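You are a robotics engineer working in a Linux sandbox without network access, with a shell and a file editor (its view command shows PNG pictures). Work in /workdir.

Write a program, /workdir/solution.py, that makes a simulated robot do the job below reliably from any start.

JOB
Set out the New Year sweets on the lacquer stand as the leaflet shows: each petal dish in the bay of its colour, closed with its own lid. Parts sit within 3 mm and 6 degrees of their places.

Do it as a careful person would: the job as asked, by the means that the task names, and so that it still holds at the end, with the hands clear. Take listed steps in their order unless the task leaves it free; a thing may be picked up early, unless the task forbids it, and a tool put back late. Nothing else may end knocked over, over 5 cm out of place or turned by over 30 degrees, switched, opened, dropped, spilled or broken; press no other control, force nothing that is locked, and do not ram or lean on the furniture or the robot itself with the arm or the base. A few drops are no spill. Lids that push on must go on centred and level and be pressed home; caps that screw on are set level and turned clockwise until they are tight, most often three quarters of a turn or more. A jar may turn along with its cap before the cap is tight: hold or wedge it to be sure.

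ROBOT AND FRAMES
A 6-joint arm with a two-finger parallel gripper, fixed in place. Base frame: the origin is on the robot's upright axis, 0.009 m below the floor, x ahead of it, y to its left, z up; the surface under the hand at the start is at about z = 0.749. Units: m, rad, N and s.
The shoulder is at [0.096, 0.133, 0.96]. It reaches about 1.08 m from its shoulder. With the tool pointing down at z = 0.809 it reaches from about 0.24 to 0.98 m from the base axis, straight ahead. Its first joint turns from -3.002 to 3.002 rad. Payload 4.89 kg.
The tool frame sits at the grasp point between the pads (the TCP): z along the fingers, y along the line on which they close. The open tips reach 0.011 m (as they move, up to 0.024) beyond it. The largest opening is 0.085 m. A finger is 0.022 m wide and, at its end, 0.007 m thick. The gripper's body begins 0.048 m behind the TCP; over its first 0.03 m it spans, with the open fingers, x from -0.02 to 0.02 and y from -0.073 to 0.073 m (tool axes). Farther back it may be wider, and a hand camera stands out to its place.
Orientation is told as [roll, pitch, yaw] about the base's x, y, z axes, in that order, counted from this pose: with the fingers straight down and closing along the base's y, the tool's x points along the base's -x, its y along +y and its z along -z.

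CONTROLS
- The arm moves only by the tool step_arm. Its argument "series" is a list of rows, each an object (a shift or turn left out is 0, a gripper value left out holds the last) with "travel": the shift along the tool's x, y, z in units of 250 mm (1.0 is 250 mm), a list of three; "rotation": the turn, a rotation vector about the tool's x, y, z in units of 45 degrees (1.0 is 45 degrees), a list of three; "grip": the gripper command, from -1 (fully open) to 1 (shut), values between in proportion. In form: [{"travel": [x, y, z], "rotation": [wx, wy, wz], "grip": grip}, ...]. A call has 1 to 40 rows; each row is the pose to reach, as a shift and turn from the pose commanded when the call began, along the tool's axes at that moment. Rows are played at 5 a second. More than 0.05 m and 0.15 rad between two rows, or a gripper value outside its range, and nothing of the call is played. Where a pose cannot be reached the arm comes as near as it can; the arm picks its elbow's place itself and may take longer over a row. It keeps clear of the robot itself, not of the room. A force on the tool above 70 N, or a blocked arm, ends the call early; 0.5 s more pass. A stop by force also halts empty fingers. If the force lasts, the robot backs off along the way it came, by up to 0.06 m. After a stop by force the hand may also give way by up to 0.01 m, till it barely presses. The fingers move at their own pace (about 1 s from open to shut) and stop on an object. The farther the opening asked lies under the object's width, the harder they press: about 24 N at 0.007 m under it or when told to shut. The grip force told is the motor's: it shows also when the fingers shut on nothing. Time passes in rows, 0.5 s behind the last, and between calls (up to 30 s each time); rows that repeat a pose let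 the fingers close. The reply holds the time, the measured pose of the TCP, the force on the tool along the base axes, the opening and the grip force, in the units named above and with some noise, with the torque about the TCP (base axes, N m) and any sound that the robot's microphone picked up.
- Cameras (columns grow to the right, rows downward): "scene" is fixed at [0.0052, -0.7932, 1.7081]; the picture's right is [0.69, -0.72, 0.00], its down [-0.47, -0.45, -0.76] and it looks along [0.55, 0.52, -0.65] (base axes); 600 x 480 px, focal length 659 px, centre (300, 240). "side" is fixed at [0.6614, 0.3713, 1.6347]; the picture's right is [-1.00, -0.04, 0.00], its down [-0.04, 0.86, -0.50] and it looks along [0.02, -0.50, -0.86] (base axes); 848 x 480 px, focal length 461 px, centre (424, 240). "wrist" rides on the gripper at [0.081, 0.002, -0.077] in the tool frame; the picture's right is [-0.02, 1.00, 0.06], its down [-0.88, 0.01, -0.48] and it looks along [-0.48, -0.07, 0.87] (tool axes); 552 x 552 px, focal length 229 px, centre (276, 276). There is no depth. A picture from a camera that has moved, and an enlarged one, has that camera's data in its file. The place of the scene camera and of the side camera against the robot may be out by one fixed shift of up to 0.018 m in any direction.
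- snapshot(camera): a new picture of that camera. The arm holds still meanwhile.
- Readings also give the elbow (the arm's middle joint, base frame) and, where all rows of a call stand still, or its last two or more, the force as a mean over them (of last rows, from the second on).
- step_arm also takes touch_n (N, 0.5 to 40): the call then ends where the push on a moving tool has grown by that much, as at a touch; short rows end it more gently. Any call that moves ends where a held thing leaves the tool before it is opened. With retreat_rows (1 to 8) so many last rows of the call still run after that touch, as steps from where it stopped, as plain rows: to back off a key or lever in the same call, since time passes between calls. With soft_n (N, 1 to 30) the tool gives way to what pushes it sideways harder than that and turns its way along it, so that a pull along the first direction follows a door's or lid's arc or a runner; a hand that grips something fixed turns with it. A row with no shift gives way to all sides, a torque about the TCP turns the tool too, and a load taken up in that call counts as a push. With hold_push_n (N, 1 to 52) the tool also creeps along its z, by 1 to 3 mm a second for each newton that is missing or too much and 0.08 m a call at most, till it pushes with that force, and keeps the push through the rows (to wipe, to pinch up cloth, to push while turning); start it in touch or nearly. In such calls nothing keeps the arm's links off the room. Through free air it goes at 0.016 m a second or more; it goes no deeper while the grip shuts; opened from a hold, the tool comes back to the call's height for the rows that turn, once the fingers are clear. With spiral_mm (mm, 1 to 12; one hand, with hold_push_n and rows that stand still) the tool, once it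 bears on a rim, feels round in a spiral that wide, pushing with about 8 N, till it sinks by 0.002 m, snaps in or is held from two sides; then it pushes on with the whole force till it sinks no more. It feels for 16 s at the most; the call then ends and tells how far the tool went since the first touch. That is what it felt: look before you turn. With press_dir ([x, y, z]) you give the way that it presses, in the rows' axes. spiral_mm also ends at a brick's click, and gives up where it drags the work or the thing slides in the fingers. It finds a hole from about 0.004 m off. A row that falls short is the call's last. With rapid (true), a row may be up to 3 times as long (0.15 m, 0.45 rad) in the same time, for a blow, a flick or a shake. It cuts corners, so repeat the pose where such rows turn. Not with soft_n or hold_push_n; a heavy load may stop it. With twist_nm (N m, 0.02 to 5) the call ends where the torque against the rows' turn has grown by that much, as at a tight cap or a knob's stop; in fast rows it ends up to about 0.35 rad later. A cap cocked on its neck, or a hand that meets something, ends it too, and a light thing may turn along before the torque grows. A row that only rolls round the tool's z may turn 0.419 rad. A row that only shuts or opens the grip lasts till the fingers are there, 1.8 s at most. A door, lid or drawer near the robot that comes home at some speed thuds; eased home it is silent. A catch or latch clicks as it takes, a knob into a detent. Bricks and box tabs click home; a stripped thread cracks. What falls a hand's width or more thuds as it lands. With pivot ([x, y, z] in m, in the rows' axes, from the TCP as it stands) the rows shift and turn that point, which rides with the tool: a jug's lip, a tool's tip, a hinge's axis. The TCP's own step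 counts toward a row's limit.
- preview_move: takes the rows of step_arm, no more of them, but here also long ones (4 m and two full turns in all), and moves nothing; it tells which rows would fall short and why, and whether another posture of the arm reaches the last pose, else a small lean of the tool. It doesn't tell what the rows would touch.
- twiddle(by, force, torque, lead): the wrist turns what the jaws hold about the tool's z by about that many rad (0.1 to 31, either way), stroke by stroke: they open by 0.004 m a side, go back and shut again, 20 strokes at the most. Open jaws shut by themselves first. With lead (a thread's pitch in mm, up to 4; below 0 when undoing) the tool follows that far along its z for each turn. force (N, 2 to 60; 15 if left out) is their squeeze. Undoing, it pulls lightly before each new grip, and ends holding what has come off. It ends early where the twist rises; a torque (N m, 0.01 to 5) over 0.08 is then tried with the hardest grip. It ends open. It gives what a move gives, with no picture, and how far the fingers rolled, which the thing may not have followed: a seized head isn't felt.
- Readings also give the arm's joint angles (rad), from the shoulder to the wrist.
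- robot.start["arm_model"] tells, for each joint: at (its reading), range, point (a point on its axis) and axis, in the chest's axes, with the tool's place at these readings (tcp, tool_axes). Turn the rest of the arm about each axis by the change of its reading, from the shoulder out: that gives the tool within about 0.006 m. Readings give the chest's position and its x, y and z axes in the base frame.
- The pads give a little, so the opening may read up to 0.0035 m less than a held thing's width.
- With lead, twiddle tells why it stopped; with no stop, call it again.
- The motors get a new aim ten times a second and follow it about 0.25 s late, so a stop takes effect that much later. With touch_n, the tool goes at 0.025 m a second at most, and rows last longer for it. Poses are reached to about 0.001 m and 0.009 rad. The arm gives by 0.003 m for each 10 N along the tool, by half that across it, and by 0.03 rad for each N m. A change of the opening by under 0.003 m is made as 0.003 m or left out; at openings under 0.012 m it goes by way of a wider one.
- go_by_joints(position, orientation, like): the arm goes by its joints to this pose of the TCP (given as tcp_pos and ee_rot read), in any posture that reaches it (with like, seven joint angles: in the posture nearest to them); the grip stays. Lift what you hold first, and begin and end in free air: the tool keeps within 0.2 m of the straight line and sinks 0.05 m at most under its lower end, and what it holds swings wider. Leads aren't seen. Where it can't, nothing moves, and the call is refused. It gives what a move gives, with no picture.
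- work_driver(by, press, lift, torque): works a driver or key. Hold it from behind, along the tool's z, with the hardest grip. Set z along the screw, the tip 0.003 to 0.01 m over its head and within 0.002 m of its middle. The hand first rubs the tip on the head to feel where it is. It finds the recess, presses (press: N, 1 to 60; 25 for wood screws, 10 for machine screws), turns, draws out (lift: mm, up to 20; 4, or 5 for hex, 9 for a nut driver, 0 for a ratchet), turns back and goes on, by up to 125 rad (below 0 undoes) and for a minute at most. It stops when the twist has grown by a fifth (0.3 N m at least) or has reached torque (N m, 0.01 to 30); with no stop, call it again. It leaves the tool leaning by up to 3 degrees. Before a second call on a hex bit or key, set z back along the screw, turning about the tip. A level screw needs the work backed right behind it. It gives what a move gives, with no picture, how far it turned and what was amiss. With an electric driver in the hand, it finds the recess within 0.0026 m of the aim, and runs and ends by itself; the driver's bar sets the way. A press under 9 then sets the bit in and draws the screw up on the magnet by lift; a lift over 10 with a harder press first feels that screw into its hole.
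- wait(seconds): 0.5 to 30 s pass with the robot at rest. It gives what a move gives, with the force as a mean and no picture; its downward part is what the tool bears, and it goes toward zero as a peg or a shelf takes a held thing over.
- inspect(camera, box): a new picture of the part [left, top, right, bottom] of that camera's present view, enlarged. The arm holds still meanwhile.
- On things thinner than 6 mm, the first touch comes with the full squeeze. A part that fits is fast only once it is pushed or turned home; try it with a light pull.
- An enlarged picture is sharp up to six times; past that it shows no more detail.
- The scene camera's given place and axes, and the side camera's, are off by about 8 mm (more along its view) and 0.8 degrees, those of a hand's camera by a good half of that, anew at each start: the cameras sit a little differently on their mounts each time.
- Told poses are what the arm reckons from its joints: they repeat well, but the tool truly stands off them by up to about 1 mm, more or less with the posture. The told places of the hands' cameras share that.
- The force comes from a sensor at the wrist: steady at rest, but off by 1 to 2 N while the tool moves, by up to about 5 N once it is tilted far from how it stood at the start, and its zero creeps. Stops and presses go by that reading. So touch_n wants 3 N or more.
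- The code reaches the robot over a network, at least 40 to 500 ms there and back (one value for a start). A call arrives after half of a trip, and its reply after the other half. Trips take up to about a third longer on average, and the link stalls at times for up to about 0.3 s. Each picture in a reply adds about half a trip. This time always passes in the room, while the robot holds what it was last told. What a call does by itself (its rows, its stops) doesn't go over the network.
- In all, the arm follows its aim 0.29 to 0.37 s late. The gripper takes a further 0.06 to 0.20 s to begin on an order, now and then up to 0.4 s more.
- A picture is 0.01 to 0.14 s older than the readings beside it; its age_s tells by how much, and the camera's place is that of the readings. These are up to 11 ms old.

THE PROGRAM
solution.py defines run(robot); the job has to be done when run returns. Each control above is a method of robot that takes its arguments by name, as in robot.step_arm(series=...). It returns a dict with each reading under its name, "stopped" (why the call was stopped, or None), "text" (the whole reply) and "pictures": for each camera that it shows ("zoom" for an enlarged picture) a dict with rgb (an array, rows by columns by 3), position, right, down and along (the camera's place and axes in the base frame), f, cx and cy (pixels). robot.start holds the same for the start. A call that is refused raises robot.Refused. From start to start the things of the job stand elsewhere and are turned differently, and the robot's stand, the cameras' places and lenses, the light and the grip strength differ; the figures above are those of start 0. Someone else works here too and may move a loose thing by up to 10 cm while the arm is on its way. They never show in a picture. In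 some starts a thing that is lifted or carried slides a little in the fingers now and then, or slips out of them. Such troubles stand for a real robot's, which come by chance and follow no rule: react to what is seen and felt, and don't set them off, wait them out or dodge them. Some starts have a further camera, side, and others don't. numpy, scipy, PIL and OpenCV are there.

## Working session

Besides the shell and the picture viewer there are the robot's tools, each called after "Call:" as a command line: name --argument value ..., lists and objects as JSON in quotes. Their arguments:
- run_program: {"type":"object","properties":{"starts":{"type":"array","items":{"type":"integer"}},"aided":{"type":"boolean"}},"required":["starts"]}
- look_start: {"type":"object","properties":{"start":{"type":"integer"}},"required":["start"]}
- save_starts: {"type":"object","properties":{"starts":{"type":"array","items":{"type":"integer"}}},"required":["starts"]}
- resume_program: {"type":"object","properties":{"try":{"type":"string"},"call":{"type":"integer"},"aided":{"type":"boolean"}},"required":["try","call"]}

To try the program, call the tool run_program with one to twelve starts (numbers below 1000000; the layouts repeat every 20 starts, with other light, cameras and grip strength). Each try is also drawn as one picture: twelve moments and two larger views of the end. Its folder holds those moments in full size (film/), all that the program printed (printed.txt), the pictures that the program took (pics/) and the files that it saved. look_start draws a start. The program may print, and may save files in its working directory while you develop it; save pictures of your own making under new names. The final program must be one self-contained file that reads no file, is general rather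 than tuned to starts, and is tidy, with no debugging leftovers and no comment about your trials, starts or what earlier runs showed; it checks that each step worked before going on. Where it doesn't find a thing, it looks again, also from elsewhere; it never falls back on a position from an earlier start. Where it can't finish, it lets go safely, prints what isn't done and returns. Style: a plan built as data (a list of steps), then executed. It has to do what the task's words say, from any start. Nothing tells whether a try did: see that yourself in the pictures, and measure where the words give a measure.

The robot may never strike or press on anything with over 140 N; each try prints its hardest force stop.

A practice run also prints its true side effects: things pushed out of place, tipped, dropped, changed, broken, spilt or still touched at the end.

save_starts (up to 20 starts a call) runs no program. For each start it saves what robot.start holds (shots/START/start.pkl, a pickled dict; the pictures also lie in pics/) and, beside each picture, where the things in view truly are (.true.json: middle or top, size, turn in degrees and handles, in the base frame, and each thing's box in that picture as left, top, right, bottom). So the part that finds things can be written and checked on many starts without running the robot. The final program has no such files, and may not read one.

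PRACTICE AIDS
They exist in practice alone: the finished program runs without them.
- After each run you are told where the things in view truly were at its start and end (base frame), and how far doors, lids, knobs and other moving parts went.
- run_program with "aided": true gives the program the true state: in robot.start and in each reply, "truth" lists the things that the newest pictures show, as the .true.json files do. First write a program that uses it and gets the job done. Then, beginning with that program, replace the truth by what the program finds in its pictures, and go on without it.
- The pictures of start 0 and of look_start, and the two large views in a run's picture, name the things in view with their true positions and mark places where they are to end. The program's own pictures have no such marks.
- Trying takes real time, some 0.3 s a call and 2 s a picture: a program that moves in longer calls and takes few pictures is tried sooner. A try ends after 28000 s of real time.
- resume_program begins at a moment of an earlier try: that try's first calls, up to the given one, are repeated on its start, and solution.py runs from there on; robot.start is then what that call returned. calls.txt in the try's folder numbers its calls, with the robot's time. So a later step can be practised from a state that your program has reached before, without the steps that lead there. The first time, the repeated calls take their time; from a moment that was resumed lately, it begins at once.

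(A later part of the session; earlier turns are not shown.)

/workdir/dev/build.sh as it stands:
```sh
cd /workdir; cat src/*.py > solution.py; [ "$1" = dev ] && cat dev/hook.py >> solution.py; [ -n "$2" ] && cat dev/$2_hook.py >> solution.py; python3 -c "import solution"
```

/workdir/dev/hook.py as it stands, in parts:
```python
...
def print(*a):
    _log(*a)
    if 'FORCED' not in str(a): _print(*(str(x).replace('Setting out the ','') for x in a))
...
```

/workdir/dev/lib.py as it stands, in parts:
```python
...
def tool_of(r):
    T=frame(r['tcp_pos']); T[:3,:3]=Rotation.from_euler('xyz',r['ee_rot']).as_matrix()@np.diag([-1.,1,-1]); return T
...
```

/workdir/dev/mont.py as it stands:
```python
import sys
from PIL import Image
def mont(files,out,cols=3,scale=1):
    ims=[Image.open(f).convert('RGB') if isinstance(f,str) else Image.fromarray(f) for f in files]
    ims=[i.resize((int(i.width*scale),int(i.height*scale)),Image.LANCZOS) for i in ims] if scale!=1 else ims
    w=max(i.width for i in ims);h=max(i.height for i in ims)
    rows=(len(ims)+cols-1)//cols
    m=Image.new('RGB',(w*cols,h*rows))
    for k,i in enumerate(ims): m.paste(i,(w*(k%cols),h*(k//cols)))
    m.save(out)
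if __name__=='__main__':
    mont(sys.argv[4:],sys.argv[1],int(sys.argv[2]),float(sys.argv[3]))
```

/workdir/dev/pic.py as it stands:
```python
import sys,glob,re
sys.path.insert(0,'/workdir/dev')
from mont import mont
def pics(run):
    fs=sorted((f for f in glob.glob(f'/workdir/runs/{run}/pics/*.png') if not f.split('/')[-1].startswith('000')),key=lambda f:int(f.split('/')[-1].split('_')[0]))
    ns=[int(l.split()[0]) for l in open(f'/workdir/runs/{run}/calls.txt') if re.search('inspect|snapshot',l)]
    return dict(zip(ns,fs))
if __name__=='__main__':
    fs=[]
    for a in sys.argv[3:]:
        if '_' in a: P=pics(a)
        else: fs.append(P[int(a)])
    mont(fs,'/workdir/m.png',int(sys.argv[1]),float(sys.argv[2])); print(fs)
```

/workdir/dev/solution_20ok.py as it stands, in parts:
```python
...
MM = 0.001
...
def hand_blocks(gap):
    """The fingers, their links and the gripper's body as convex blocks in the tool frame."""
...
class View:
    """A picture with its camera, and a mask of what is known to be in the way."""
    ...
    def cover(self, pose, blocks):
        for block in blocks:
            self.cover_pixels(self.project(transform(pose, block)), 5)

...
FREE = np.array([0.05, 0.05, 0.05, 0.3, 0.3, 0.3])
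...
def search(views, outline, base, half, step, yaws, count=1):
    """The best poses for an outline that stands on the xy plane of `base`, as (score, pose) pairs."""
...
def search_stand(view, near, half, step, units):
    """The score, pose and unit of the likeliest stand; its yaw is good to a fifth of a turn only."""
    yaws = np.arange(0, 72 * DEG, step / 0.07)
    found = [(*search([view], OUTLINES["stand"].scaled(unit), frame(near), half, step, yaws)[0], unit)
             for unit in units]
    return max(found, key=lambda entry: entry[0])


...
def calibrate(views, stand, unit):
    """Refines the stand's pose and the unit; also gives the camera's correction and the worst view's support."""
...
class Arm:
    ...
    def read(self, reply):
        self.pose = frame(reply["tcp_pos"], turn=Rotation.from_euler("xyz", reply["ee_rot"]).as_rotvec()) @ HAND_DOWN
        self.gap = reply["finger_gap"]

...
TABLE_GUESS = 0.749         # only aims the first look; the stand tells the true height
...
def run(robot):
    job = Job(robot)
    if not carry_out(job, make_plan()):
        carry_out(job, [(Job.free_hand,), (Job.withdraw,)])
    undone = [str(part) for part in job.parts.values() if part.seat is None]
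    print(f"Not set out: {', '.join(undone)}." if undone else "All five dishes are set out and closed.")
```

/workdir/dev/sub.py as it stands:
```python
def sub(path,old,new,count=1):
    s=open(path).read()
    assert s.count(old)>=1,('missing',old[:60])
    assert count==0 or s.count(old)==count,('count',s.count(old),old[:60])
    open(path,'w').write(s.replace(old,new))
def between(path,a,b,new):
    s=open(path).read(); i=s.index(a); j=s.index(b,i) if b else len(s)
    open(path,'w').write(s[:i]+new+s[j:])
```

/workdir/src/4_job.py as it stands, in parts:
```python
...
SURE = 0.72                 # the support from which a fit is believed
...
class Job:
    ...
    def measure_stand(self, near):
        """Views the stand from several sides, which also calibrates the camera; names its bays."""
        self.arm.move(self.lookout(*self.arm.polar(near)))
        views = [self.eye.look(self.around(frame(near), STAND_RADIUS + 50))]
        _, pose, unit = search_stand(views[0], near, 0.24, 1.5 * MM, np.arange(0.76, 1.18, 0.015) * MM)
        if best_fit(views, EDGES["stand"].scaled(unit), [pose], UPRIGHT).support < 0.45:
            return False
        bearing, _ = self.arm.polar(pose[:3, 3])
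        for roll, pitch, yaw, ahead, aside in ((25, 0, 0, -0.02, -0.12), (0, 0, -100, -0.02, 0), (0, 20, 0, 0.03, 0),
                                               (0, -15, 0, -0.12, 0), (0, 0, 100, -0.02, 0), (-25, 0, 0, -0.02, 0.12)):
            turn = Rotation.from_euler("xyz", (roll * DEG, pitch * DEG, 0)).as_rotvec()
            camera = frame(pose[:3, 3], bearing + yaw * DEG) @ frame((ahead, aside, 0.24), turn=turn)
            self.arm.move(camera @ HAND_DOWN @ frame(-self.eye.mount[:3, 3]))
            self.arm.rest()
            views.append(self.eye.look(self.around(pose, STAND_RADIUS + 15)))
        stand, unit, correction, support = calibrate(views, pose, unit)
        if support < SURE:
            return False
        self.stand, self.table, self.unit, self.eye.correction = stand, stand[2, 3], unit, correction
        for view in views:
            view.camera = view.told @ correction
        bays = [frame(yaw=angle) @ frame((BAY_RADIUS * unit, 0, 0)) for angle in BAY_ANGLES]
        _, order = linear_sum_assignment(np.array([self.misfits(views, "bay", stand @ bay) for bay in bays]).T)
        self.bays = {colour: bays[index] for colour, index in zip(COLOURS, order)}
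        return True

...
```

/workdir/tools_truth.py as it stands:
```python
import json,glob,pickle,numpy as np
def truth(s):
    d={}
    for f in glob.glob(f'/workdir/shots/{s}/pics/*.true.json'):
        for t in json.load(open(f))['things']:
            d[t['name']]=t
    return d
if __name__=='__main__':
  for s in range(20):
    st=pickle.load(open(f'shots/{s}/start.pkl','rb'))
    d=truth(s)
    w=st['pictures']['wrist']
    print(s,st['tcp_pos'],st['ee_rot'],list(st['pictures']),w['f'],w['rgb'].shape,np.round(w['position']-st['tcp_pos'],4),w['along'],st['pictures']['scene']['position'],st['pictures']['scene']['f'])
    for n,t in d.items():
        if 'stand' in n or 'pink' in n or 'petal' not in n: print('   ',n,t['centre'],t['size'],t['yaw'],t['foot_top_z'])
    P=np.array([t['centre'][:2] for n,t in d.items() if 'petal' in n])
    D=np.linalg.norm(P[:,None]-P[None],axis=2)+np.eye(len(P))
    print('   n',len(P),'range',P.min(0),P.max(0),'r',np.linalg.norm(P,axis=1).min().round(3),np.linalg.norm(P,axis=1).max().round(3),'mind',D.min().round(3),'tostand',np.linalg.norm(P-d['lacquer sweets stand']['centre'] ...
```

View /workdir/m.png

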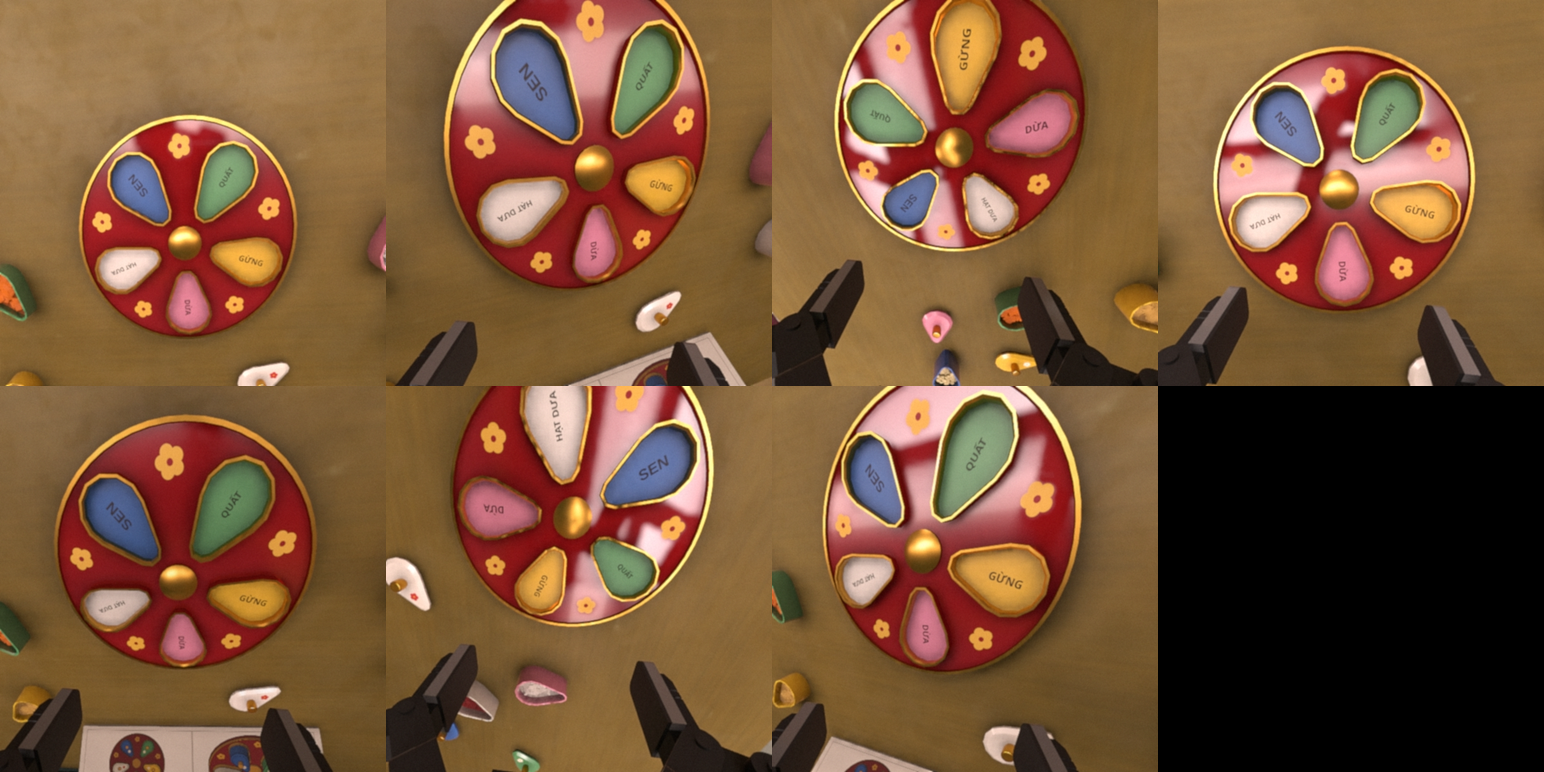

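```bash
cd /workdir && cat runs/020_start54003/pics/004_zoom.json; echo; nproc; cat > dev/t_cal3.py <<'E'
from lib import *
import json,re
from PIL import Image
from pic import pics
from multiprocessing import Pool
cv2.setNumThreads(1)
def load(f):
    p=json.load(open(f[:-4]+'.json')); p['rgb']=np.array(Image.open(f).convert('RGB')); return p
def rounds(run):
    P=pics(run); L=[l.split() for l in open(f'/workdir/runs/{run}/calls.txt')]
    k=''.join(l[3][0] if l[3]!='snapshot' else 'n' for l in L if len(l)>3)
    s=int(run.split('start')[1]); st=pickle.load(open(f'/workdir/shots/{s%20}/start.pkl','rb'))
    mt=inv(tool_of(st))@View(load(f'/workdir/runs/{run}/pics/000_wrist.png')).told
    out=[]
    for m in re.finditer('i(?:swi){6}',k):
        vs=[View(load(P[m.start()+1+3*i])) for i in range(7)]
        for v in vs: v.cover(v.told@inv(mt),hand_blocks(.085))
        out.append(vs)
    return out
def true_stand(run):
    T=truth(int(run.split('start')[1])%20); T=list(T.values()) if isinstance(T,dict) else T
    st=[t for t in T if 'stand' in t['name']][0]
    return np.r_[st['centre'][:2],st['foot_top_z'][0]],st['size'][0]/275.3
RUNS=[r.split('/')[-1] for r in sorted(glob.glob('/workdir/runs/01[89]*')+glob.glob('/workdir/runs/02[01]*'))]
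def one(run):
    global best_fit
    txt=[]
    for vs in rounds(run):
        near,u=true_stand(run)
        _,pose,unit=search_stand(vs[0],np.r_[near[:2],TABLE_GUESS],0.24,1.5*MM,np.arange(0.76,1.18,0.015)*MM)
        got={}
        def tr(fr,ev,arg):
            if ev=='return' and fr.f_code.co_name=='calibrate': got.update(fr.f_locals)
            if ev=='return' and fr.f_code.co_name=='best_fit' and fr.f_locals['freedom'] is FREE: got.setdefault('fits',[]).append(arg.support)
        sys.setprofile(tr); stand,un,cor,sup=calibrate(vs,pose,unit); sys.setprofile(None)
        per=[(np.abs(miss)<.7*MM).sum()/max(m.looked_for,60) for miss,m in zip(got['misses'](got['best']),got['matches'])]
        txt.append(f"{run[9:]:6} {sup:.2f} fits {np.round(np.array(got['fits'])*100).astype(int)} per {np.round(np.array(per)*100).astype(int)} du0 {unit/u-1:+.3f} du {un/u-1:+.4f} d {np.round((stand[:3,3]-near)*1e3,1)}")
    return '\n'.join(txt)
if __name__=='__main__':
    with Pool(4) as p: print('\n'.join(p.map(one,[r for r in RUNS if len(sys.argv)<2 or r[9:] in sys.argv[1:]])))
E
cd dev && time OMP_NUM_THREADS=1 python3 t_cal3.py
```

```text
{"position": [0.5327, 0.2454, 1.1542], "right": [-0.491, 0.8667, -0.0876], "down": [0.7472, 0.4706, 0.4693], "along": [0.4479, 0.165, -0.8787], "f": 490.6, "cx": 230.8, "cy": 491.1, "age_s": 0.025}
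2
200    0.89 fits [86 92 97 99 90 98 97] per [89 94 97 99 92 98 98] du0 +0.016 du +0.0030 d [ 0.2 -0.6 -0. ]
201    0.92 fits [90 92 95 98 92 97 94] per [92 95 96 98 93 97 96] du0 -0.038 du -0.0028 d [ 0.5 -0.2  0.4]
202    0.86 fits [90 95 92 96 84 90 95] per [91 97 94 97 86 90 96] du0 -0.066 du +0.0002 d [ 0.5 -0.1  0. ]
203    0.85 fits [84 87 93 96 84 93 95] per [85 91 94 96 86 94 96] du0 -0.010 du +0.0007 d [-0.2 -0.1  0.4]
204    0.90 fits [89 91 95 97 88 96 93] per [90 95 96 97 90 96 95] du0 -0.029 du -0.0013 d [0.4 0.  0.8]
205    0.86 fits [91 96 93 96 83 93 95] per [91 96 94 97 86 93 97] du0 -0.006 du -0.0006 d [ 0.2 -0.4 -0. ]
206    0.82 fits [83 90 90 96 80 90 92] per [84 92 91 97 82 91 93] du0 -0.049 du +0.0021 d [-0.5 -1.1  0.3]
207    0.92 fits [91 96 96 99 93 97 94] per [92 97 98 99 94 97 97] du0 -0.023 du +0.0012 d [-0.4 -0.1  0.6]
208    0.87 fits [87 92 95 98 86 94 92] per [88 93 95 98 87 96 94] du0 -0.050 du -0.0046 d [-1.2  0.4  1.2]
209    0.78 fits [88 92 88 95 74 90 90] per [90 93 90 95 78 91 92] du0 -0.035 du +0.0016 d [ 0.3  0.6 -0.2]
210    0.86 fits [86 88 93 97 84 95 94] per [88 90 94 97 86 95 96] du0 -0.006 du +0.0009 d [0.1 0.2 0.8]
211    0.75 fits [80 89 89 94 73 78 82] per [85 93 92 97 75 90 88] du0 -0.005 du +0.0028 d [-0.1  0.2  0. ]
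211    0.71 fits [51 88 83 96 74 89 86] per [71 92 90 98 77 93 89] du0 -0.005 du -0.0004 d [-0.1  0.2 -0.1]
212    0.85 fits [84 92 91 97 84 94 92] per [85 94 92 98 86 94 94] du0 -0.068 du -0.0028 d [ 0.5  0.3 -0.1]
213    0.89 fits [88 94 93 98 94 97 93] per [89 95 95 99 95 98 95] du0 -0.002 du +0.0009 d [ 0.4 -0.1  0.2]
214    0.85 fits [84 84 93 99 87 94 94] per [85 87 93 99 88 94 95] du0 -0.049 du +0.0001 d [-0.2 -0.5  0. ]
215    0.84 fits [84 91 94 97 83 92 92] per [86 92 94 98 84 92 93] du0 -0.007 du -0.0008 d [-1.   0.8  0.7]
216    0.82 fits [81 91 88 97 80 98 89] per [84 93 90 97 82 98 94] du0 -0.038 du +0.0000 d [ 0.4 -0.1 -0. ]
217    0.76 fits [84 92 90 96 73 90 90] per [86 94 93 97 76 91 93] du0 -0.020 du +0.0008 d [ 1.1 -0.2  0.2]
218    0.85 fits [84 95 90 98 88 92 92] per [85 96 91 98 89 93 94] du0 -0.039 du +0.0020 d [-0.   0.1  0.5]
219    0.83 fits [87 91 94 97 81 95 95] per [87 94 95 98 83 96 96] du0 -0.025 du +0.0008 d [-0.  -0.   0.6]
3321   0.82 fits [86 86 87 95 80 90 92] per [87 92 91 95 82 91 93] du0 -0.038 du -0.0022 d [ 0.3 -0.2 -0.1]
4548   0.78 fits [83 89 87 95 76 92 89] per [84 90 89 95 78 94 91] du0 -0.050 du -0.0030 d [-0.1  0.2  0.6]
7765   0.77 fits [89 91 88 94 73 90 89] per [90 92 91 94 77 91 91] du0 -0.022 du +0.0011 d [0.5 0.3 1.2]
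9911   0.89 fits [93 95 98 99 87 98 95] per [ 93  97  98 100  89  99  96] du0 -0.038 du +0.0026 d [-0.4 -0.3  0.3]
51000  0.85 fits [84 88 93 92 84 93 93] per [86 91 94 95 86 95 95] du0 +0.001 du +0.0005 d [ 0.1  0.6 -0.1]
52001  0.89 fits [90 90 95 95 86 93 92] per [92 92 96 95 89 95 93] du0 -0.038 du -0.0015 d [ 0.  -0.2 -0. ]
53002  0.78 fits [89 93 95 97 76 93 93] per [90 94 96 97 78 96 93] du0 -0.051 du -0.0006 d [-0.1  0.5 -0.4]
54003  0.70 fits [76 77 82 90 68 83 87] per [79 82 87 93 70 88 90] du0 -0.060 du +0.0035 d [0.3 0.6 0.4]
54003  0.72 fits [77 78 80 92 70 82 87] per [80 84 85 94 72 86 90] du0 -0.060 du +0.0033 d [0.3 0.6 0.7]
54003  0.71 fits [76 79 82 92 69 84 85] per [78 83 86 93 71 89 90] du0 -0.060 du +0.0024 d [0.3 0.6 0.4]
54003  0.72 fits [74 78 82 91 71 82 87] per [78 82 87 92 72 85 92] du0 -0.060 du +0.0031 d [0.4 0.5 0.6]
55004  0.88 fits [87 92 93 98 91 96 94] per [88 94 94 98 92 97 95] du0 -0.029 du +0.0011 d [-0.   0.4  0.7]
56005  0.82 fits [89 96 94 97 79 93 94] per [90 96 95 98 82 94 96] du0 -0.039 du +0.0054 d [-0.5  0.5  0.8]
57006  0.83 fits [85 92 95 99 90 94 94] per [87 89 95 99 91 95 83] du0 -0.049 du +0.0005 d [ 0.5 -0.8  0.4]
58007  0.78 fits [81 90 86 94 76 84 84] per [83 91 91 94 78 88 88] du0 -0.023 du +0.0016 d [-0.3 -0.8  0.7]
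59008  0.86 fits [85 92 94 98 87 96 93] per [86 92 95 98 88 96 94] du0 -0.066 du -0.0029 d [-0.5  0.4  0.9]
60009  0.72 fits [80 87 80 89 68 84 86] per [82 89 83 91 72 87 88] du0 -0.051 du +0.0019 d [-0.5  0.5  0.2]
60009  0.73 fits [80 87 78 91 70 84 86] per [81 89 81 92 73 87 88] du0 -0.051 du -0.0008 d [-0.6  0.6  0.1]
61010  0.76 fits [84 84 88 95 73 88 92] per [86 89 90 95 76 90 94] du0 -0.039 du -0.0021 d [0.5 0.4 0.5]
62011  0.80 fits [80 93 90 96 77 92 83] per [84 94 92 97 80 95 87] du0 -0.021 du +0.0012 d [-0.7  0.3  0.2]
63012  0.82 fits [83 93 94 96 81 94 91] per [85 94 95 97 82 95 93] du0 -0.051 du -0.0016 d [0.4 0.3 0.1]
64013  0.88 fits [86 94 93 97 91 94 94] per [88 95 95 97 92 95 96] du0 -0.002 du +0.0030 d [ 0.8 -0.3  0.9]
65014  0.85 fits [85 86 94 96 85 90 94] per [87 91 94 96 85 91 96] du0 -0.049 du +0.0000 d [ 0.1 -0.9  0.3]
66015  0.86 fits [86 91 94 96 85 95 94] per [88 93 94 97 86 95 96] du0 -0.007 du -0.0007 d [-0.2  0.3  0.4]
67016  0.82 fits [81 91 89 96 80 92 87] per [82 92 90 97 82 94 90] du0 -0.024 du -0.0017 d [ 0.  -0.4 -0.1]
68017  0.88 fits [ 87  93  93 100  85 100  93] per [ 88  94  94 100  88 100  94] du0 -0.020 du +0.0003 d [0.6 0.1 1.2]
69018  0.84 fits [83 94 91 99 85 95 90] per [84 96 92 99 87 95 94] du0 -0.055 du +0.0009 d [0.4 0.2 0.1]
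70019  0.88 fits [87 94 91 97 87 92 95] per [89 94 93 98 88 93 96] du0 -0.025 du +0.0030 d [-0.2 -0.9  0.8]
real	5m36.188s
user	10m44.918s
sys	0m1.264s
```

```bash
cd /workdir && PYTHONPATH=dev python3 - <<'E'
from sub import *
p='src/4_job.py'
sub(p,'''        if support < SURE:
            return False
        self.stand, self.table''','''        if support < 0.55:
            return False
        self.stand, self.table''')
E
sh dev/build.sh dev
```

```text
(no output)
```

Call:
run_program --starts '[54003,60009,211,58007]' --aided true

```text
start 54003: the program ran to its end; ended at 390 s after 299 calls; force stops 0; side effects: none; picture: runs/022_start54003/film.png
truly, at the start (base frame, m): lacquer sweets stand middle [0.609, 0.272, 0.748], turned -55.0 degrees; pink petal dish middle [0.484, 0.471, 0.753], turned 34.0 degrees; pink petal lid middle [0.693, 0.001, 0.75], turned 109.0 degrees; yellow petal dish middle [0.934, 0.173, 0.753], turned 163.0 degrees; yellow petal lid middle [0.852, -0.019, 0.75], turned -149.0 degrees; green petal dish middle [0.78, 0.109, 0.753], turned -113.0 degrees; green petal lid middle [0.367, 0.668, 0.75], turned 161.0 degrees; blue petal dish middle [0.746, -0.088, 0.753], turned -68.0 degrees; blue petal lid middle [0.538, 0.694, 0.75], turned 119.0 degrees; white petal dish middle [0.539, 0.576, 0.753], turned 6.0 degrees; white petal lid middle [0.713, 0.466, 0.75], turned -23.0 degrees
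truly, at the end (base frame, m): lacquer sweets stand middle [0.609, 0.272, 0.748], turned -55.0 degrees; pink petal dish middle [0.669, 0.314, 0.768], turned 34.0 degrees; pink petal lid middle [0.669, 0.314, 0.793], turned 34.0 degrees; yellow petal dish middle [0.588, 0.342, 0.768], turned 106.0 degrees; yellow petal lid middle [0.588, 0.342, 0.793], turned 106.0 degrees; green petal dish middle [0.536, 0.274, 0.768], turned 179.0 degrees; green petal lid middle [0.536, 0.274, 0.793], turned 179.0 degrees; blue petal dish middle [0.585, 0.204, 0.768], turned -109.0 degrees; blue petal lid middle [0.585, 0.204, 0.793], turned -109.0 degrees; white petal dish middle [0.667, 0.229, 0.768], turned -37.0 degrees; white petal lid middle [0.667, 0.229, 0.793], turned -38.0 degrees
All five dishes are set out and closed.
END worst [1.3 1.  0. ]

start 60009: the program ran to its end; ended at 423 s after 296 calls; force stops 0; side effects: none; picture: runs/022_start60009/film.png
truly, at the start (base frame, m): lacquer sweets stand middle [0.584, 0.087, 0.753], turned 35.0 degrees; pink petal dish middle [0.531, -0.128, 0.758], turned -38.0 degrees; pink petal lid middle [0.864, -0.125, 0.755], turned -1.0 degrees; yellow petal dish middle [0.714, 0.454, 0.758], turned 165.0 degrees; yellow petal lid middle [0.676, -0.156, 0.755], turned 149.0 degrees; green petal dish middle [0.423, -0.211, 0.758], turned 172.0 degrees; green petal lid middle [0.459, 0.31, 0.755], turned 7.0 degrees; blue petal dish middle [0.548, 0.352, 0.758], turned -1.0 degrees; blue petal lid middle [0.793, 0.283, 0.755], turned 106.0 degrees; white petal dish middle [0.747, -0.224, 0.758], turned -22.0 degrees; white petal lid middle [0.532, 0.53, 0.755], turned -42.0 degrees
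truly, at the end (base frame, m): lacquer sweets stand middle [0.584, 0.087, 0.753], turned 35.0 degrees; pink petal dish middle [0.542, 0.147, 0.773], turned 125.0 degrees; pink petal lid middle [0.542, 0.147, 0.799], turned 126.0 degrees; yellow petal dish middle [0.514, 0.066, 0.773], turned -163.0 degrees; yellow petal lid middle [0.515, 0.066, 0.799], turned -163.0 degrees; green petal dish middle [0.583, 0.015, 0.773], turned -91.0 degrees; green petal lid middle [0.584, 0.015, 0.799], turned -91.0 degrees; blue petal dish middle [0.654, 0.064, 0.773], turned -19.0 degrees; blue petal lid middle [0.654, 0.065, 0.799], turned -19.0 degrees; white petal dish middle [0.627, 0.146, 0.773], turned 53.0 degrees; white petal lid middle [0.627, 0.147, 0.799], turned 53.0 degrees
All five dishes are set out and closed.
END worst [2. 1. 0.]

start 211: the program ran to its end; ended at 650 s after 369 calls; force stops 0; side effects: none; picture: runs/022_start211/film.png
truly, at the start (base frame, m): lacquer sweets stand middle [0.576, -0.231, 0.762], turned 141.0 degrees; pink petal dish middle [0.686, -0.49, 0.766], turned 143.0 degrees; pink petal lid middle [0.841, -0.331, 0.764], turned 73.0 degrees; yellow petal dish middle [0.91, -0.165, 0.766], turned 64.0 degrees; yellow petal lid middle [0.311, -0.465, 0.764], turned 138.0 degrees; green petal dish middle [0.507, -0.609, 0.766], turned -148.0 degrees; green petal lid middle [0.442, -0.424, 0.764], turned 69.0 degrees; blue petal dish middle [0.757, -0.089, 0.766], turned 158.0 degrees; blue petal lid middle [0.838, -0.034, 0.764], turned 146.0 degrees; white petal dish middle [0.607, -0.569, 0.766], turned -145.0 degrees; white petal lid middle [0.591, 0.077, 0.764], turned 43.0 degrees
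truly, at the end (base frame, m): lacquer sweets stand middle [0.576, -0.231, 0.762], turned 141.0 degrees; pink petal dish middle [0.529, -0.289, 0.782], turned -129.0 degrees; pink petal lid middle [0.53, -0.289, 0.808], turned -129.0 degrees; yellow petal dish middle [0.616, -0.294, 0.782], turned -57.0 degrees; yellow petal lid middle [0.616, -0.294, 0.808], turned -58.0 degrees; green petal dish middle [0.648, -0.211, 0.782], turned 15.0 degrees; green petal lid middle [0.647, -0.211, 0.808], turned 16.0 degrees; blue petal dish middle [0.58, -0.157, 0.782], turned 87.0 degrees; blue petal lid middle [0.58, -0.157, 0.808], turned 87.0 degrees; white petal dish middle [0.506, -0.204, 0.782], turned 159.0 degrees; white petal lid middle [0.507, -0.205, 0.808], turned 159.0 degrees
blue lid: it slipped out of the fingers.
green lid: it slipped out of the fingers.
yellow lid: it slipped out of the fingers.
All five dishes are set out and closed.
END worst [1.5 1.  0. ]

start 58007: the program ran to its end; ended at 501 s after 300 calls; force stops 0; side effects: none; picture: runs/022_start58007/film.png
truly, at the start (base frame, m): lacquer sweets stand middle [0.487, 0.326, 0.76], turned -78.0 degrees; pink petal dish middle [0.391, 0.515, 0.766], turned 31.0 degrees; pink petal lid middle [0.271, 0.503, 0.763], turned -88.0 degrees; yellow petal dish middle [0.522, 0.654, 0.766], turned 79.0 degrees; yellow petal lid middle [0.762, 0.051, 0.763], turned 155.0 degrees; green petal dish middle [0.498, 0.036, 0.766], turned 165.0 degrees; green petal lid middle [0.656, -0.055, 0.763], turned 172.0 degrees; blue petal dish middle [0.448, 0.608, 0.766], turned -155.0 degrees; blue petal lid middle [0.72, 0.216, 0.763], turned 115.0 degrees; white petal dish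 middle [0.438, 0.748, 0.766], turned 46.0 degrees; white petal lid middle [0.692, 0.371, 0.763], turned 114.0 degrees
truly, at the end (base frame, m): lacquer sweets stand middle [0.487, 0.326, 0.76], turned -78.0 degrees; pink petal dish middle [0.562, 0.342, 0.782], turned 12.0 degrees; pink petal lid middle [0.562, 0.341, 0.809], turned 12.0 degrees; yellow petal dish middle [0.494, 0.402, 0.782], turned 84.0 degrees; yellow petal lid middle [0.494, 0.402, 0.809], turned 84.0 degrees; green petal dish middle [0.416, 0.357, 0.782], turned 156.0 degrees; green petal lid middle [0.416, 0.357, 0.809], turned 155.0 degrees; blue petal dish middle [0.435, 0.268, 0.782], turned -132.0 degrees; blue petal lid middle [0.434, 0.268, 0.809], turned -132.0 degrees; white petal dish middle [0.525, 0.258, 0.782], turned -60.0 degrees; white petal lid middle [0.525, 0.258, 0.809], turned -60.0 degrees
All five dishes are set out and closed.
END worst [1.8 1.  0. ]
```

```bash
cd /workdir && cat > dev/margins.py <<'E'
import sys,glob,re,collections
import numpy as np
for f in sorted(sum((glob.glob(f'/workdir/runs/{p}/log.txt') for p in sys.argv[1:]),[])):
    D=collections.defaultdict(list); ph='survey'
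    for l in open(f):
        if '== review' in l: ph='review'
        elif '==' in l: ph='set'
        m=re.search(r'\[(\d+) .*fit (\w+) ([\d.]+)',l)
        if m: D[ph,m[2]].append((float(m[3]),int(m[1])))
    print(f.split('/')[-2])
    for k,v in D.items(): print('  ',*k,len(v),'med',np.median([a for a,_ in v]).round(2),'low',' '.join(f'{a}@{n}' for a,n in sorted(v)[:5]))
E
python3 dev/margins.py '022*'
```

```text
022_start211
   survey measure_stand 1 med 0.79 low 0.79@3
   survey fit_on_table 15 med 0.92 low 0.25@45 0.25@47 0.31@49 0.64@36 0.65@40
   set sight 26 med 0.94 low 0.87@311 0.89@334 0.9@122 0.9@314 0.91@272
   set fit_askew 37 med 0.95 low 0.74@127 0.91@278 0.91@341 0.92@146 0.92@150
   set track_stand 33 med 0.94 low 0.87@91 0.88@88 0.88@152 0.9@157 0.91@71
   set check_seat 10 med 0.96 low 0.9@139 0.93@201 0.95@243 0.96@77 0.96@120
   review track_stand 26 med 0.98 low 0.88@307 0.95@361 0.96@160 0.96@358 0.97@161
   review check_seat 13 med 0.98 low 0.89@353 0.94@356 0.96@363 0.97@165 0.97@360
   set fit_on_table 8 med 0.8 low 0.58@219 0.59@261 0.62@304 0.63@260 0.97@259
022_start54003
   survey measure_stand 1 med 0.74 low 0.74@3
   survey fit_on_table 15 med 0.96 low 0.24@45 0.32@42 0.32@47 0.58@51 0.68@40
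   set sight 20 med 0.96 low 0.91@145 0.92@126 0.92@220 0.92@240 0.92@260
   set fit_askew 34 med 0.96 low 0.88@151 0.89@147 0.89@154 0.9@68 0.92@87
   set track_stand 34 med 0.94 low 0.83@115 0.84@89 0.84@112 0.86@109 0.87@120
   set check_seat 10 med 0.96 low 0.93@280 0.94@159 0.94@255 0.95@194 0.95@234
   review track_stand 20 med 0.97 low 0.96@168 0.96@171 0.96@286 0.96@289 0.97@161
   review check_seat 10 med 0.97 low 0.96@166 0.96@175 0.96@287 0.97@163 0.97@172
022_start58007
   survey measure_stand 1 med 0.77 low 0.77@3
   survey fit_on_table 14 med 0.94 low 0.48@48 0.51@46 0.52@54 0.68@42 0.9@38
   set sight 21 med 0.94 low 0.19@173 0.86@224 0.9@198 0.91@178 0.93@78
   set fit_askew 35 med 0.95 low 0.86@230 0.87@230 0.88@208 0.89@233 0.89@276
   set track_stand 34 med 0.92 low 0.7@94 0.82@108 0.83@89 0.83@111 0.86@86
   set check_seat 10 med 0.94 low 0.84@241 0.89@219 0.89@281 0.9@155 0.94@76
   review track_stand 20 med 0.97 low 0.95@167 0.95@170 0.95@296 0.96@157 0.96@158
   review check_seat 10 med 0.96 low 0.89@171 0.94@165 0.95@168 0.95@291 0.96@285
   set fit_on_table 1 med 0.98 low 0.98@173
022_start60009
   survey measure_stand 1 med 0.8 low 0.8@3
   survey fit_on_table 15 med 0.96 low 0.27@44 0.55@39 0.58@36 0.64@56 0.69@53
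   set sight 20 med 0.98 low 0.92@61 0.94@147 0.94@205 0.95@127 0.96@240
   set fit_askew 36 med 0.96 low 0.75@153 0.81@110 0.86@268 0.88@268 0.89@134
   set track_stand 33 med 0.94 low 0.88@158 0.9@115 0.91@69 0.91@112 0.91@155
   set check_seat 10 med 0.96 low 0.88@142 0.95@276 0.96@200 0.96@219 0.96@257
   review track_stand 20 med 0.98 low 0.97@166 0.97@169 0.97@172 0.97@176 0.97@177
   review check_seat 10 med 0.97 low 0.92@171 0.92@181 0.92@283 0.93@286 0.97@174
```

```bash
cd /workdir && grep -h "stand True" runs/022_start*/log.txt; grep -E "fit fit_on_table 0\.[5-7]" runs/022_start*/log.txt | cut -c10-; grep -E "^\[127 " runs/022_start211/log.txt; grep -E "^\[(153|110) " runs/022_start60009/log.txt; grep -E "^\[(89|94|95) " runs/022_start58007/log.txt; python3 dev/pic.py 4 0.6 020_start60009 105 111 131 138 145 151 161 176
```

```text
[21 46s] stand True [575.9, -230.7, 749.0] unit 0.9308 [3.6, 2.2, 4.7]
[21 40s] stand True [609.4, 272.5, 735.5] unit 0.907 [-5.1, -0.9, -8.3]
[21 45s] stand True [486.7, 325.2, 747.5] unit 0.9617 [2.2, -4.3, -3.8]
[21 40s] stand True [583.4, 87.6, 740.9] unit 0.9117 [-6.2, 2.4, -11.5]
start211/log.txt:[36 86s]    fit fit_on_table 0.64 [590.8, 77.9, 723.9] yaw 43.6 tilt 0.0
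start211/log.txt:[40 90s]    fit fit_on_table 0.65 [757.2, -88.5, 775.5] yaw 158.1 tilt 0.0
start211/log.txt:[219 398s]    fit fit_on_table 0.58 [844.8, -34.7, 723.5] yaw 146.5 tilt 0.0
start211/log.txt:[260 466s]    fit fit_on_table 0.63 [440.9, -430.0, 722.8] yaw 70.6 tilt 0.0
start211/log.txt:[261 466s]    fit fit_on_table 0.59 [311.9, -465.2, 722.6] yaw 137.9 tilt 0.0
start211/log.txt:[304 547s]    fit fit_on_table 0.62 [321.5, -466.4, 723.6] yaw 126.0 tilt 0.0
start54003/log.txt:[40 76s]    fit fit_on_table 0.68 [484.0, 471.6, 761.2] yaw 34.4 tilt 0.0
start54003/log.txt:[51 87s]    fit fit_on_table 0.58 [934.7, 172.5, 761.0] yaw 163.2 tilt 0.0
start58007/log.txt:[42 93s]    fit fit_on_table 0.68 [391.0, 514.5, 775.2] yaw 30.8 tilt 0.0
start58007/log.txt:[46 100s]    fit fit_on_table 0.51 [1031.0, 814.0, 746.1] yaw 89.9 tilt 0.0
start58007/log.txt:[54 111s]    fit fit_on_table 0.52 [501.8, 34.2, 750.7] yaw 164.6 tilt 0.0
start60009/log.txt:[36 76s]    fit fit_on_table 0.58 [458.0, 309.8, 715.9] yaw 7.5 tilt 0.0
start60009/log.txt:[39 76s]    fit fit_on_table 0.55 [567.8, 364.8, 716.1] yaw -0.8 tilt 0.0
start60009/log.txt:[53 95s]    fit fit_on_table 0.69 [746.0, -224.0, 767.1] yaw -22.0 tilt 0.0
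start60009/log.txt:[56 99s]    fit fit_on_table 0.64 [422.7, -209.9, 766.7] yaw 171.7 tilt 0.0
[127 244s]    fit fit_askew 0.74 [908.6, -165.0, 749.5] yaw 63.9 tilt 3.1
[127 244s]    fit fit_askew 0.93 [909.3, -164.9, 748.8] yaw 64.5 tilt 0.2
[127 244s]   hold [13.8, -4.1, 36.1] [20.9, 4.3, 1.9] gap 0.0502 ([0.909, -0.165, 0.766], 64.0, 0)
[110 176s]    fit fit_askew 0.81 [582.7, 14.8, 811.1] yaw -90.8 tilt 0.8
[110 176s]    fit fit_askew 0.96 [582.9, 14.3, 810.7] yaw -90.8 tilt 0.2
[110 176s]   hold [20.0, 4.2, 33.8] [-22.5, 18.4, -7.6] gap 0.0492 ([0.583, 0.014, 0.829], -91.0, 0)
[153 249s]    fit fit_askew 0.75 [539.6, 148.6, 808.3] yaw 124.5 tilt 1.1
[153 249s]    fit fit_askew 0.96 [540.2, 148.5, 808.6] yaw 125.0 tilt 3.1
[153 249s]   hold [9.5, -4.4, 37.9] [20.7, -3.5, -1.4] gap 0.0492 ([0.541, 0.148, 0.826], 125.0, 3)
[89 173s]    fit track_stand 0.83 [486.9, 324.9, 746.9] yaw 11.8 tilt 0.0
[94 182s]    fit track_stand 0.7 [486.9, 325.1, 747.3] yaw 11.9 tilt 0.0
[95 182s]    fit check_seat 0.97 [434.6, 267.6, 763.6] yaw -131.8 tilt 0.3
[95 182s]   SEAT True the blue dish 0.002 [0.32, -0.06] ([0.434, 0.268, 0.782], -132.0, 0)
[95 182s] == dish green
['/workdir/runs/020_start60009/pics/129_zoom.png', '/workdir/runs/020_start60009/pics/136_wrist.png', '/workdir/runs/020_start60009/pics/158_zoom.png', '/workdir/runs/020_start60009/pics/166_wrist.png', '/workdir/runs/020_start60009/pics/173_zoom.png', '/workdir/runs/020_start60009/pics/180_zoom.png', '/workdir/runs/020_start60009/pics/191_zoom.png', '/workdir/runs/020_start60009/pics/208_wrist.png']
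```

View /workdir/m.png

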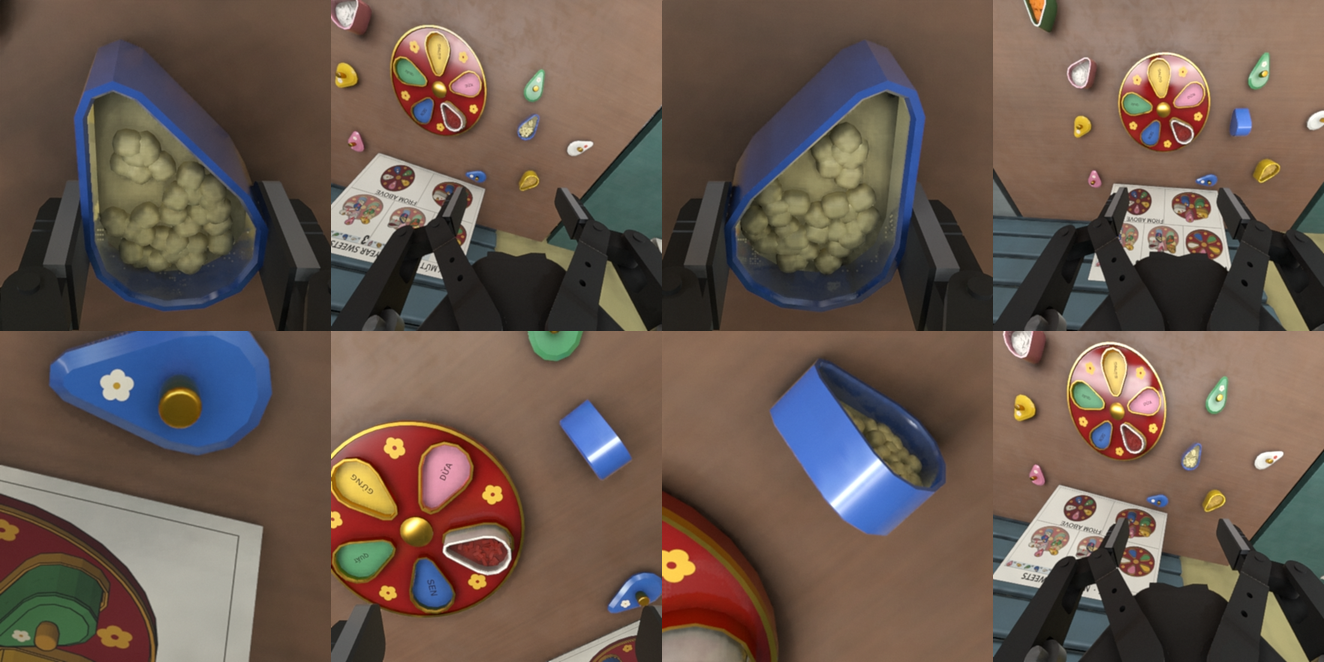

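```bash
cd /workdir && python3 - <<'E'
import glob,re
for r in sorted(glob.glob('runs/01[89]*')+glob.glob('runs/02[01]*')):
    k=''.join(l.split()[3][0] if l.split()[3]!='snapshot' else 'n' for l in open(r+'/calls.txt') if len(l.split())>3)
    tr=len(open(r+'/printed.txt').read().strip().split('\n'))-1
    longest=max(len(m.group())//3 for m in re.finditer('(?:sii)+',k))
    print(r[14:],'tr',tr,'extra_snaps',k.count('n')-6-2*tr,'lineup',longest,end=' | ')
E
```

```text
200 tr 1 extra_snaps 0 lineup 3 | 201 tr 0 extra_snaps 0 lineup 3 | 202 tr 0 extra_snaps 0 lineup 4 | 203 tr 1 extra_snaps 2 lineup 3 | 204 tr 0 extra_snaps 0 lineup 3 | 205 tr 2 extra_snaps 0 lineup 4 | 206 tr 0 extra_snaps 0 lineup 2 | 207 tr 0 extra_snaps 0 lineup 3 | 208 tr 0 extra_snaps 0 lineup 3 | 209 tr 0 extra_snaps 0 lineup 5 | 210 tr 1 extra_snaps 0 lineup 3 | 211 tr 2 extra_snaps 2 lineup 3 | 212 tr 0 extra_snaps 0 lineup 3 | 213 tr 0 extra_snaps 0 lineup 3 | 214 tr 1 extra_snaps 0 lineup 4 | 215 tr 1 extra_snaps 0 lineup 3 | 216 tr 1 extra_snaps 0 lineup 3 | 217 tr 0 extra_snaps 0 lineup 4 | 218 tr 0 extra_snaps 0 lineup 6 | 219 tr 0 extra_snaps 0 lineup 3 | 3321 tr 0 extra_snaps 0 lineup 3 | 4548 tr 0 extra_snaps 0 lineup 3 | 7765 tr 0 extra_snaps 0 lineup 3 | 9911 tr 0 extra_snaps 0 lineup 3 | 51000 tr 1 extra_snaps 0 lineup 3 | 52001 tr 2 extra_snaps 0 lineup 3 | 53002 tr 0 extra_snaps 0 lineup 4 | 54003 tr 1 extra_snaps 8 lineup 3 | 55004 tr 0 extra_snaps 0 lineup 3 | 56005 tr 0 extra_snaps 0 lineup 3 | 57006 tr 1 extra_snaps 0 lineup 3 | 58007 tr 0 extra_snaps 0 lineup 5 | 59008 tr 0 extra_snaps 0 lineup 3 | 60009 tr 3 extra_snaps 4 lineup 4 | 61010 tr 0 extra_snaps 0 lineup 3 | 62011 tr 1 extra_snaps 0 lineup 4 | 63012 tr 0 extra_snaps 0 lineup 4 | 64013 tr 0 extra_snaps 0 lineup 2 |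 65014 tr 0 extra_snaps 0 lineup 3 | 66015 tr 0 extra_snaps 0 lineup 4 | 67016 tr 1 extra_snaps 0 lineup 3 | 68017 tr 0 extra_snaps 0 lineup 3 | 69018 tr 0 extra_snaps 0 lineup 6 | 70019 tr 1 extra_snaps 0 lineup 3 | 
```

```bash
cd /workdir && sh dev/build.sh && diff solution.py dev/solution_20ok.py
```

```text
926c926
<         if support < 0.55:
---
>         if support < SURE:
```

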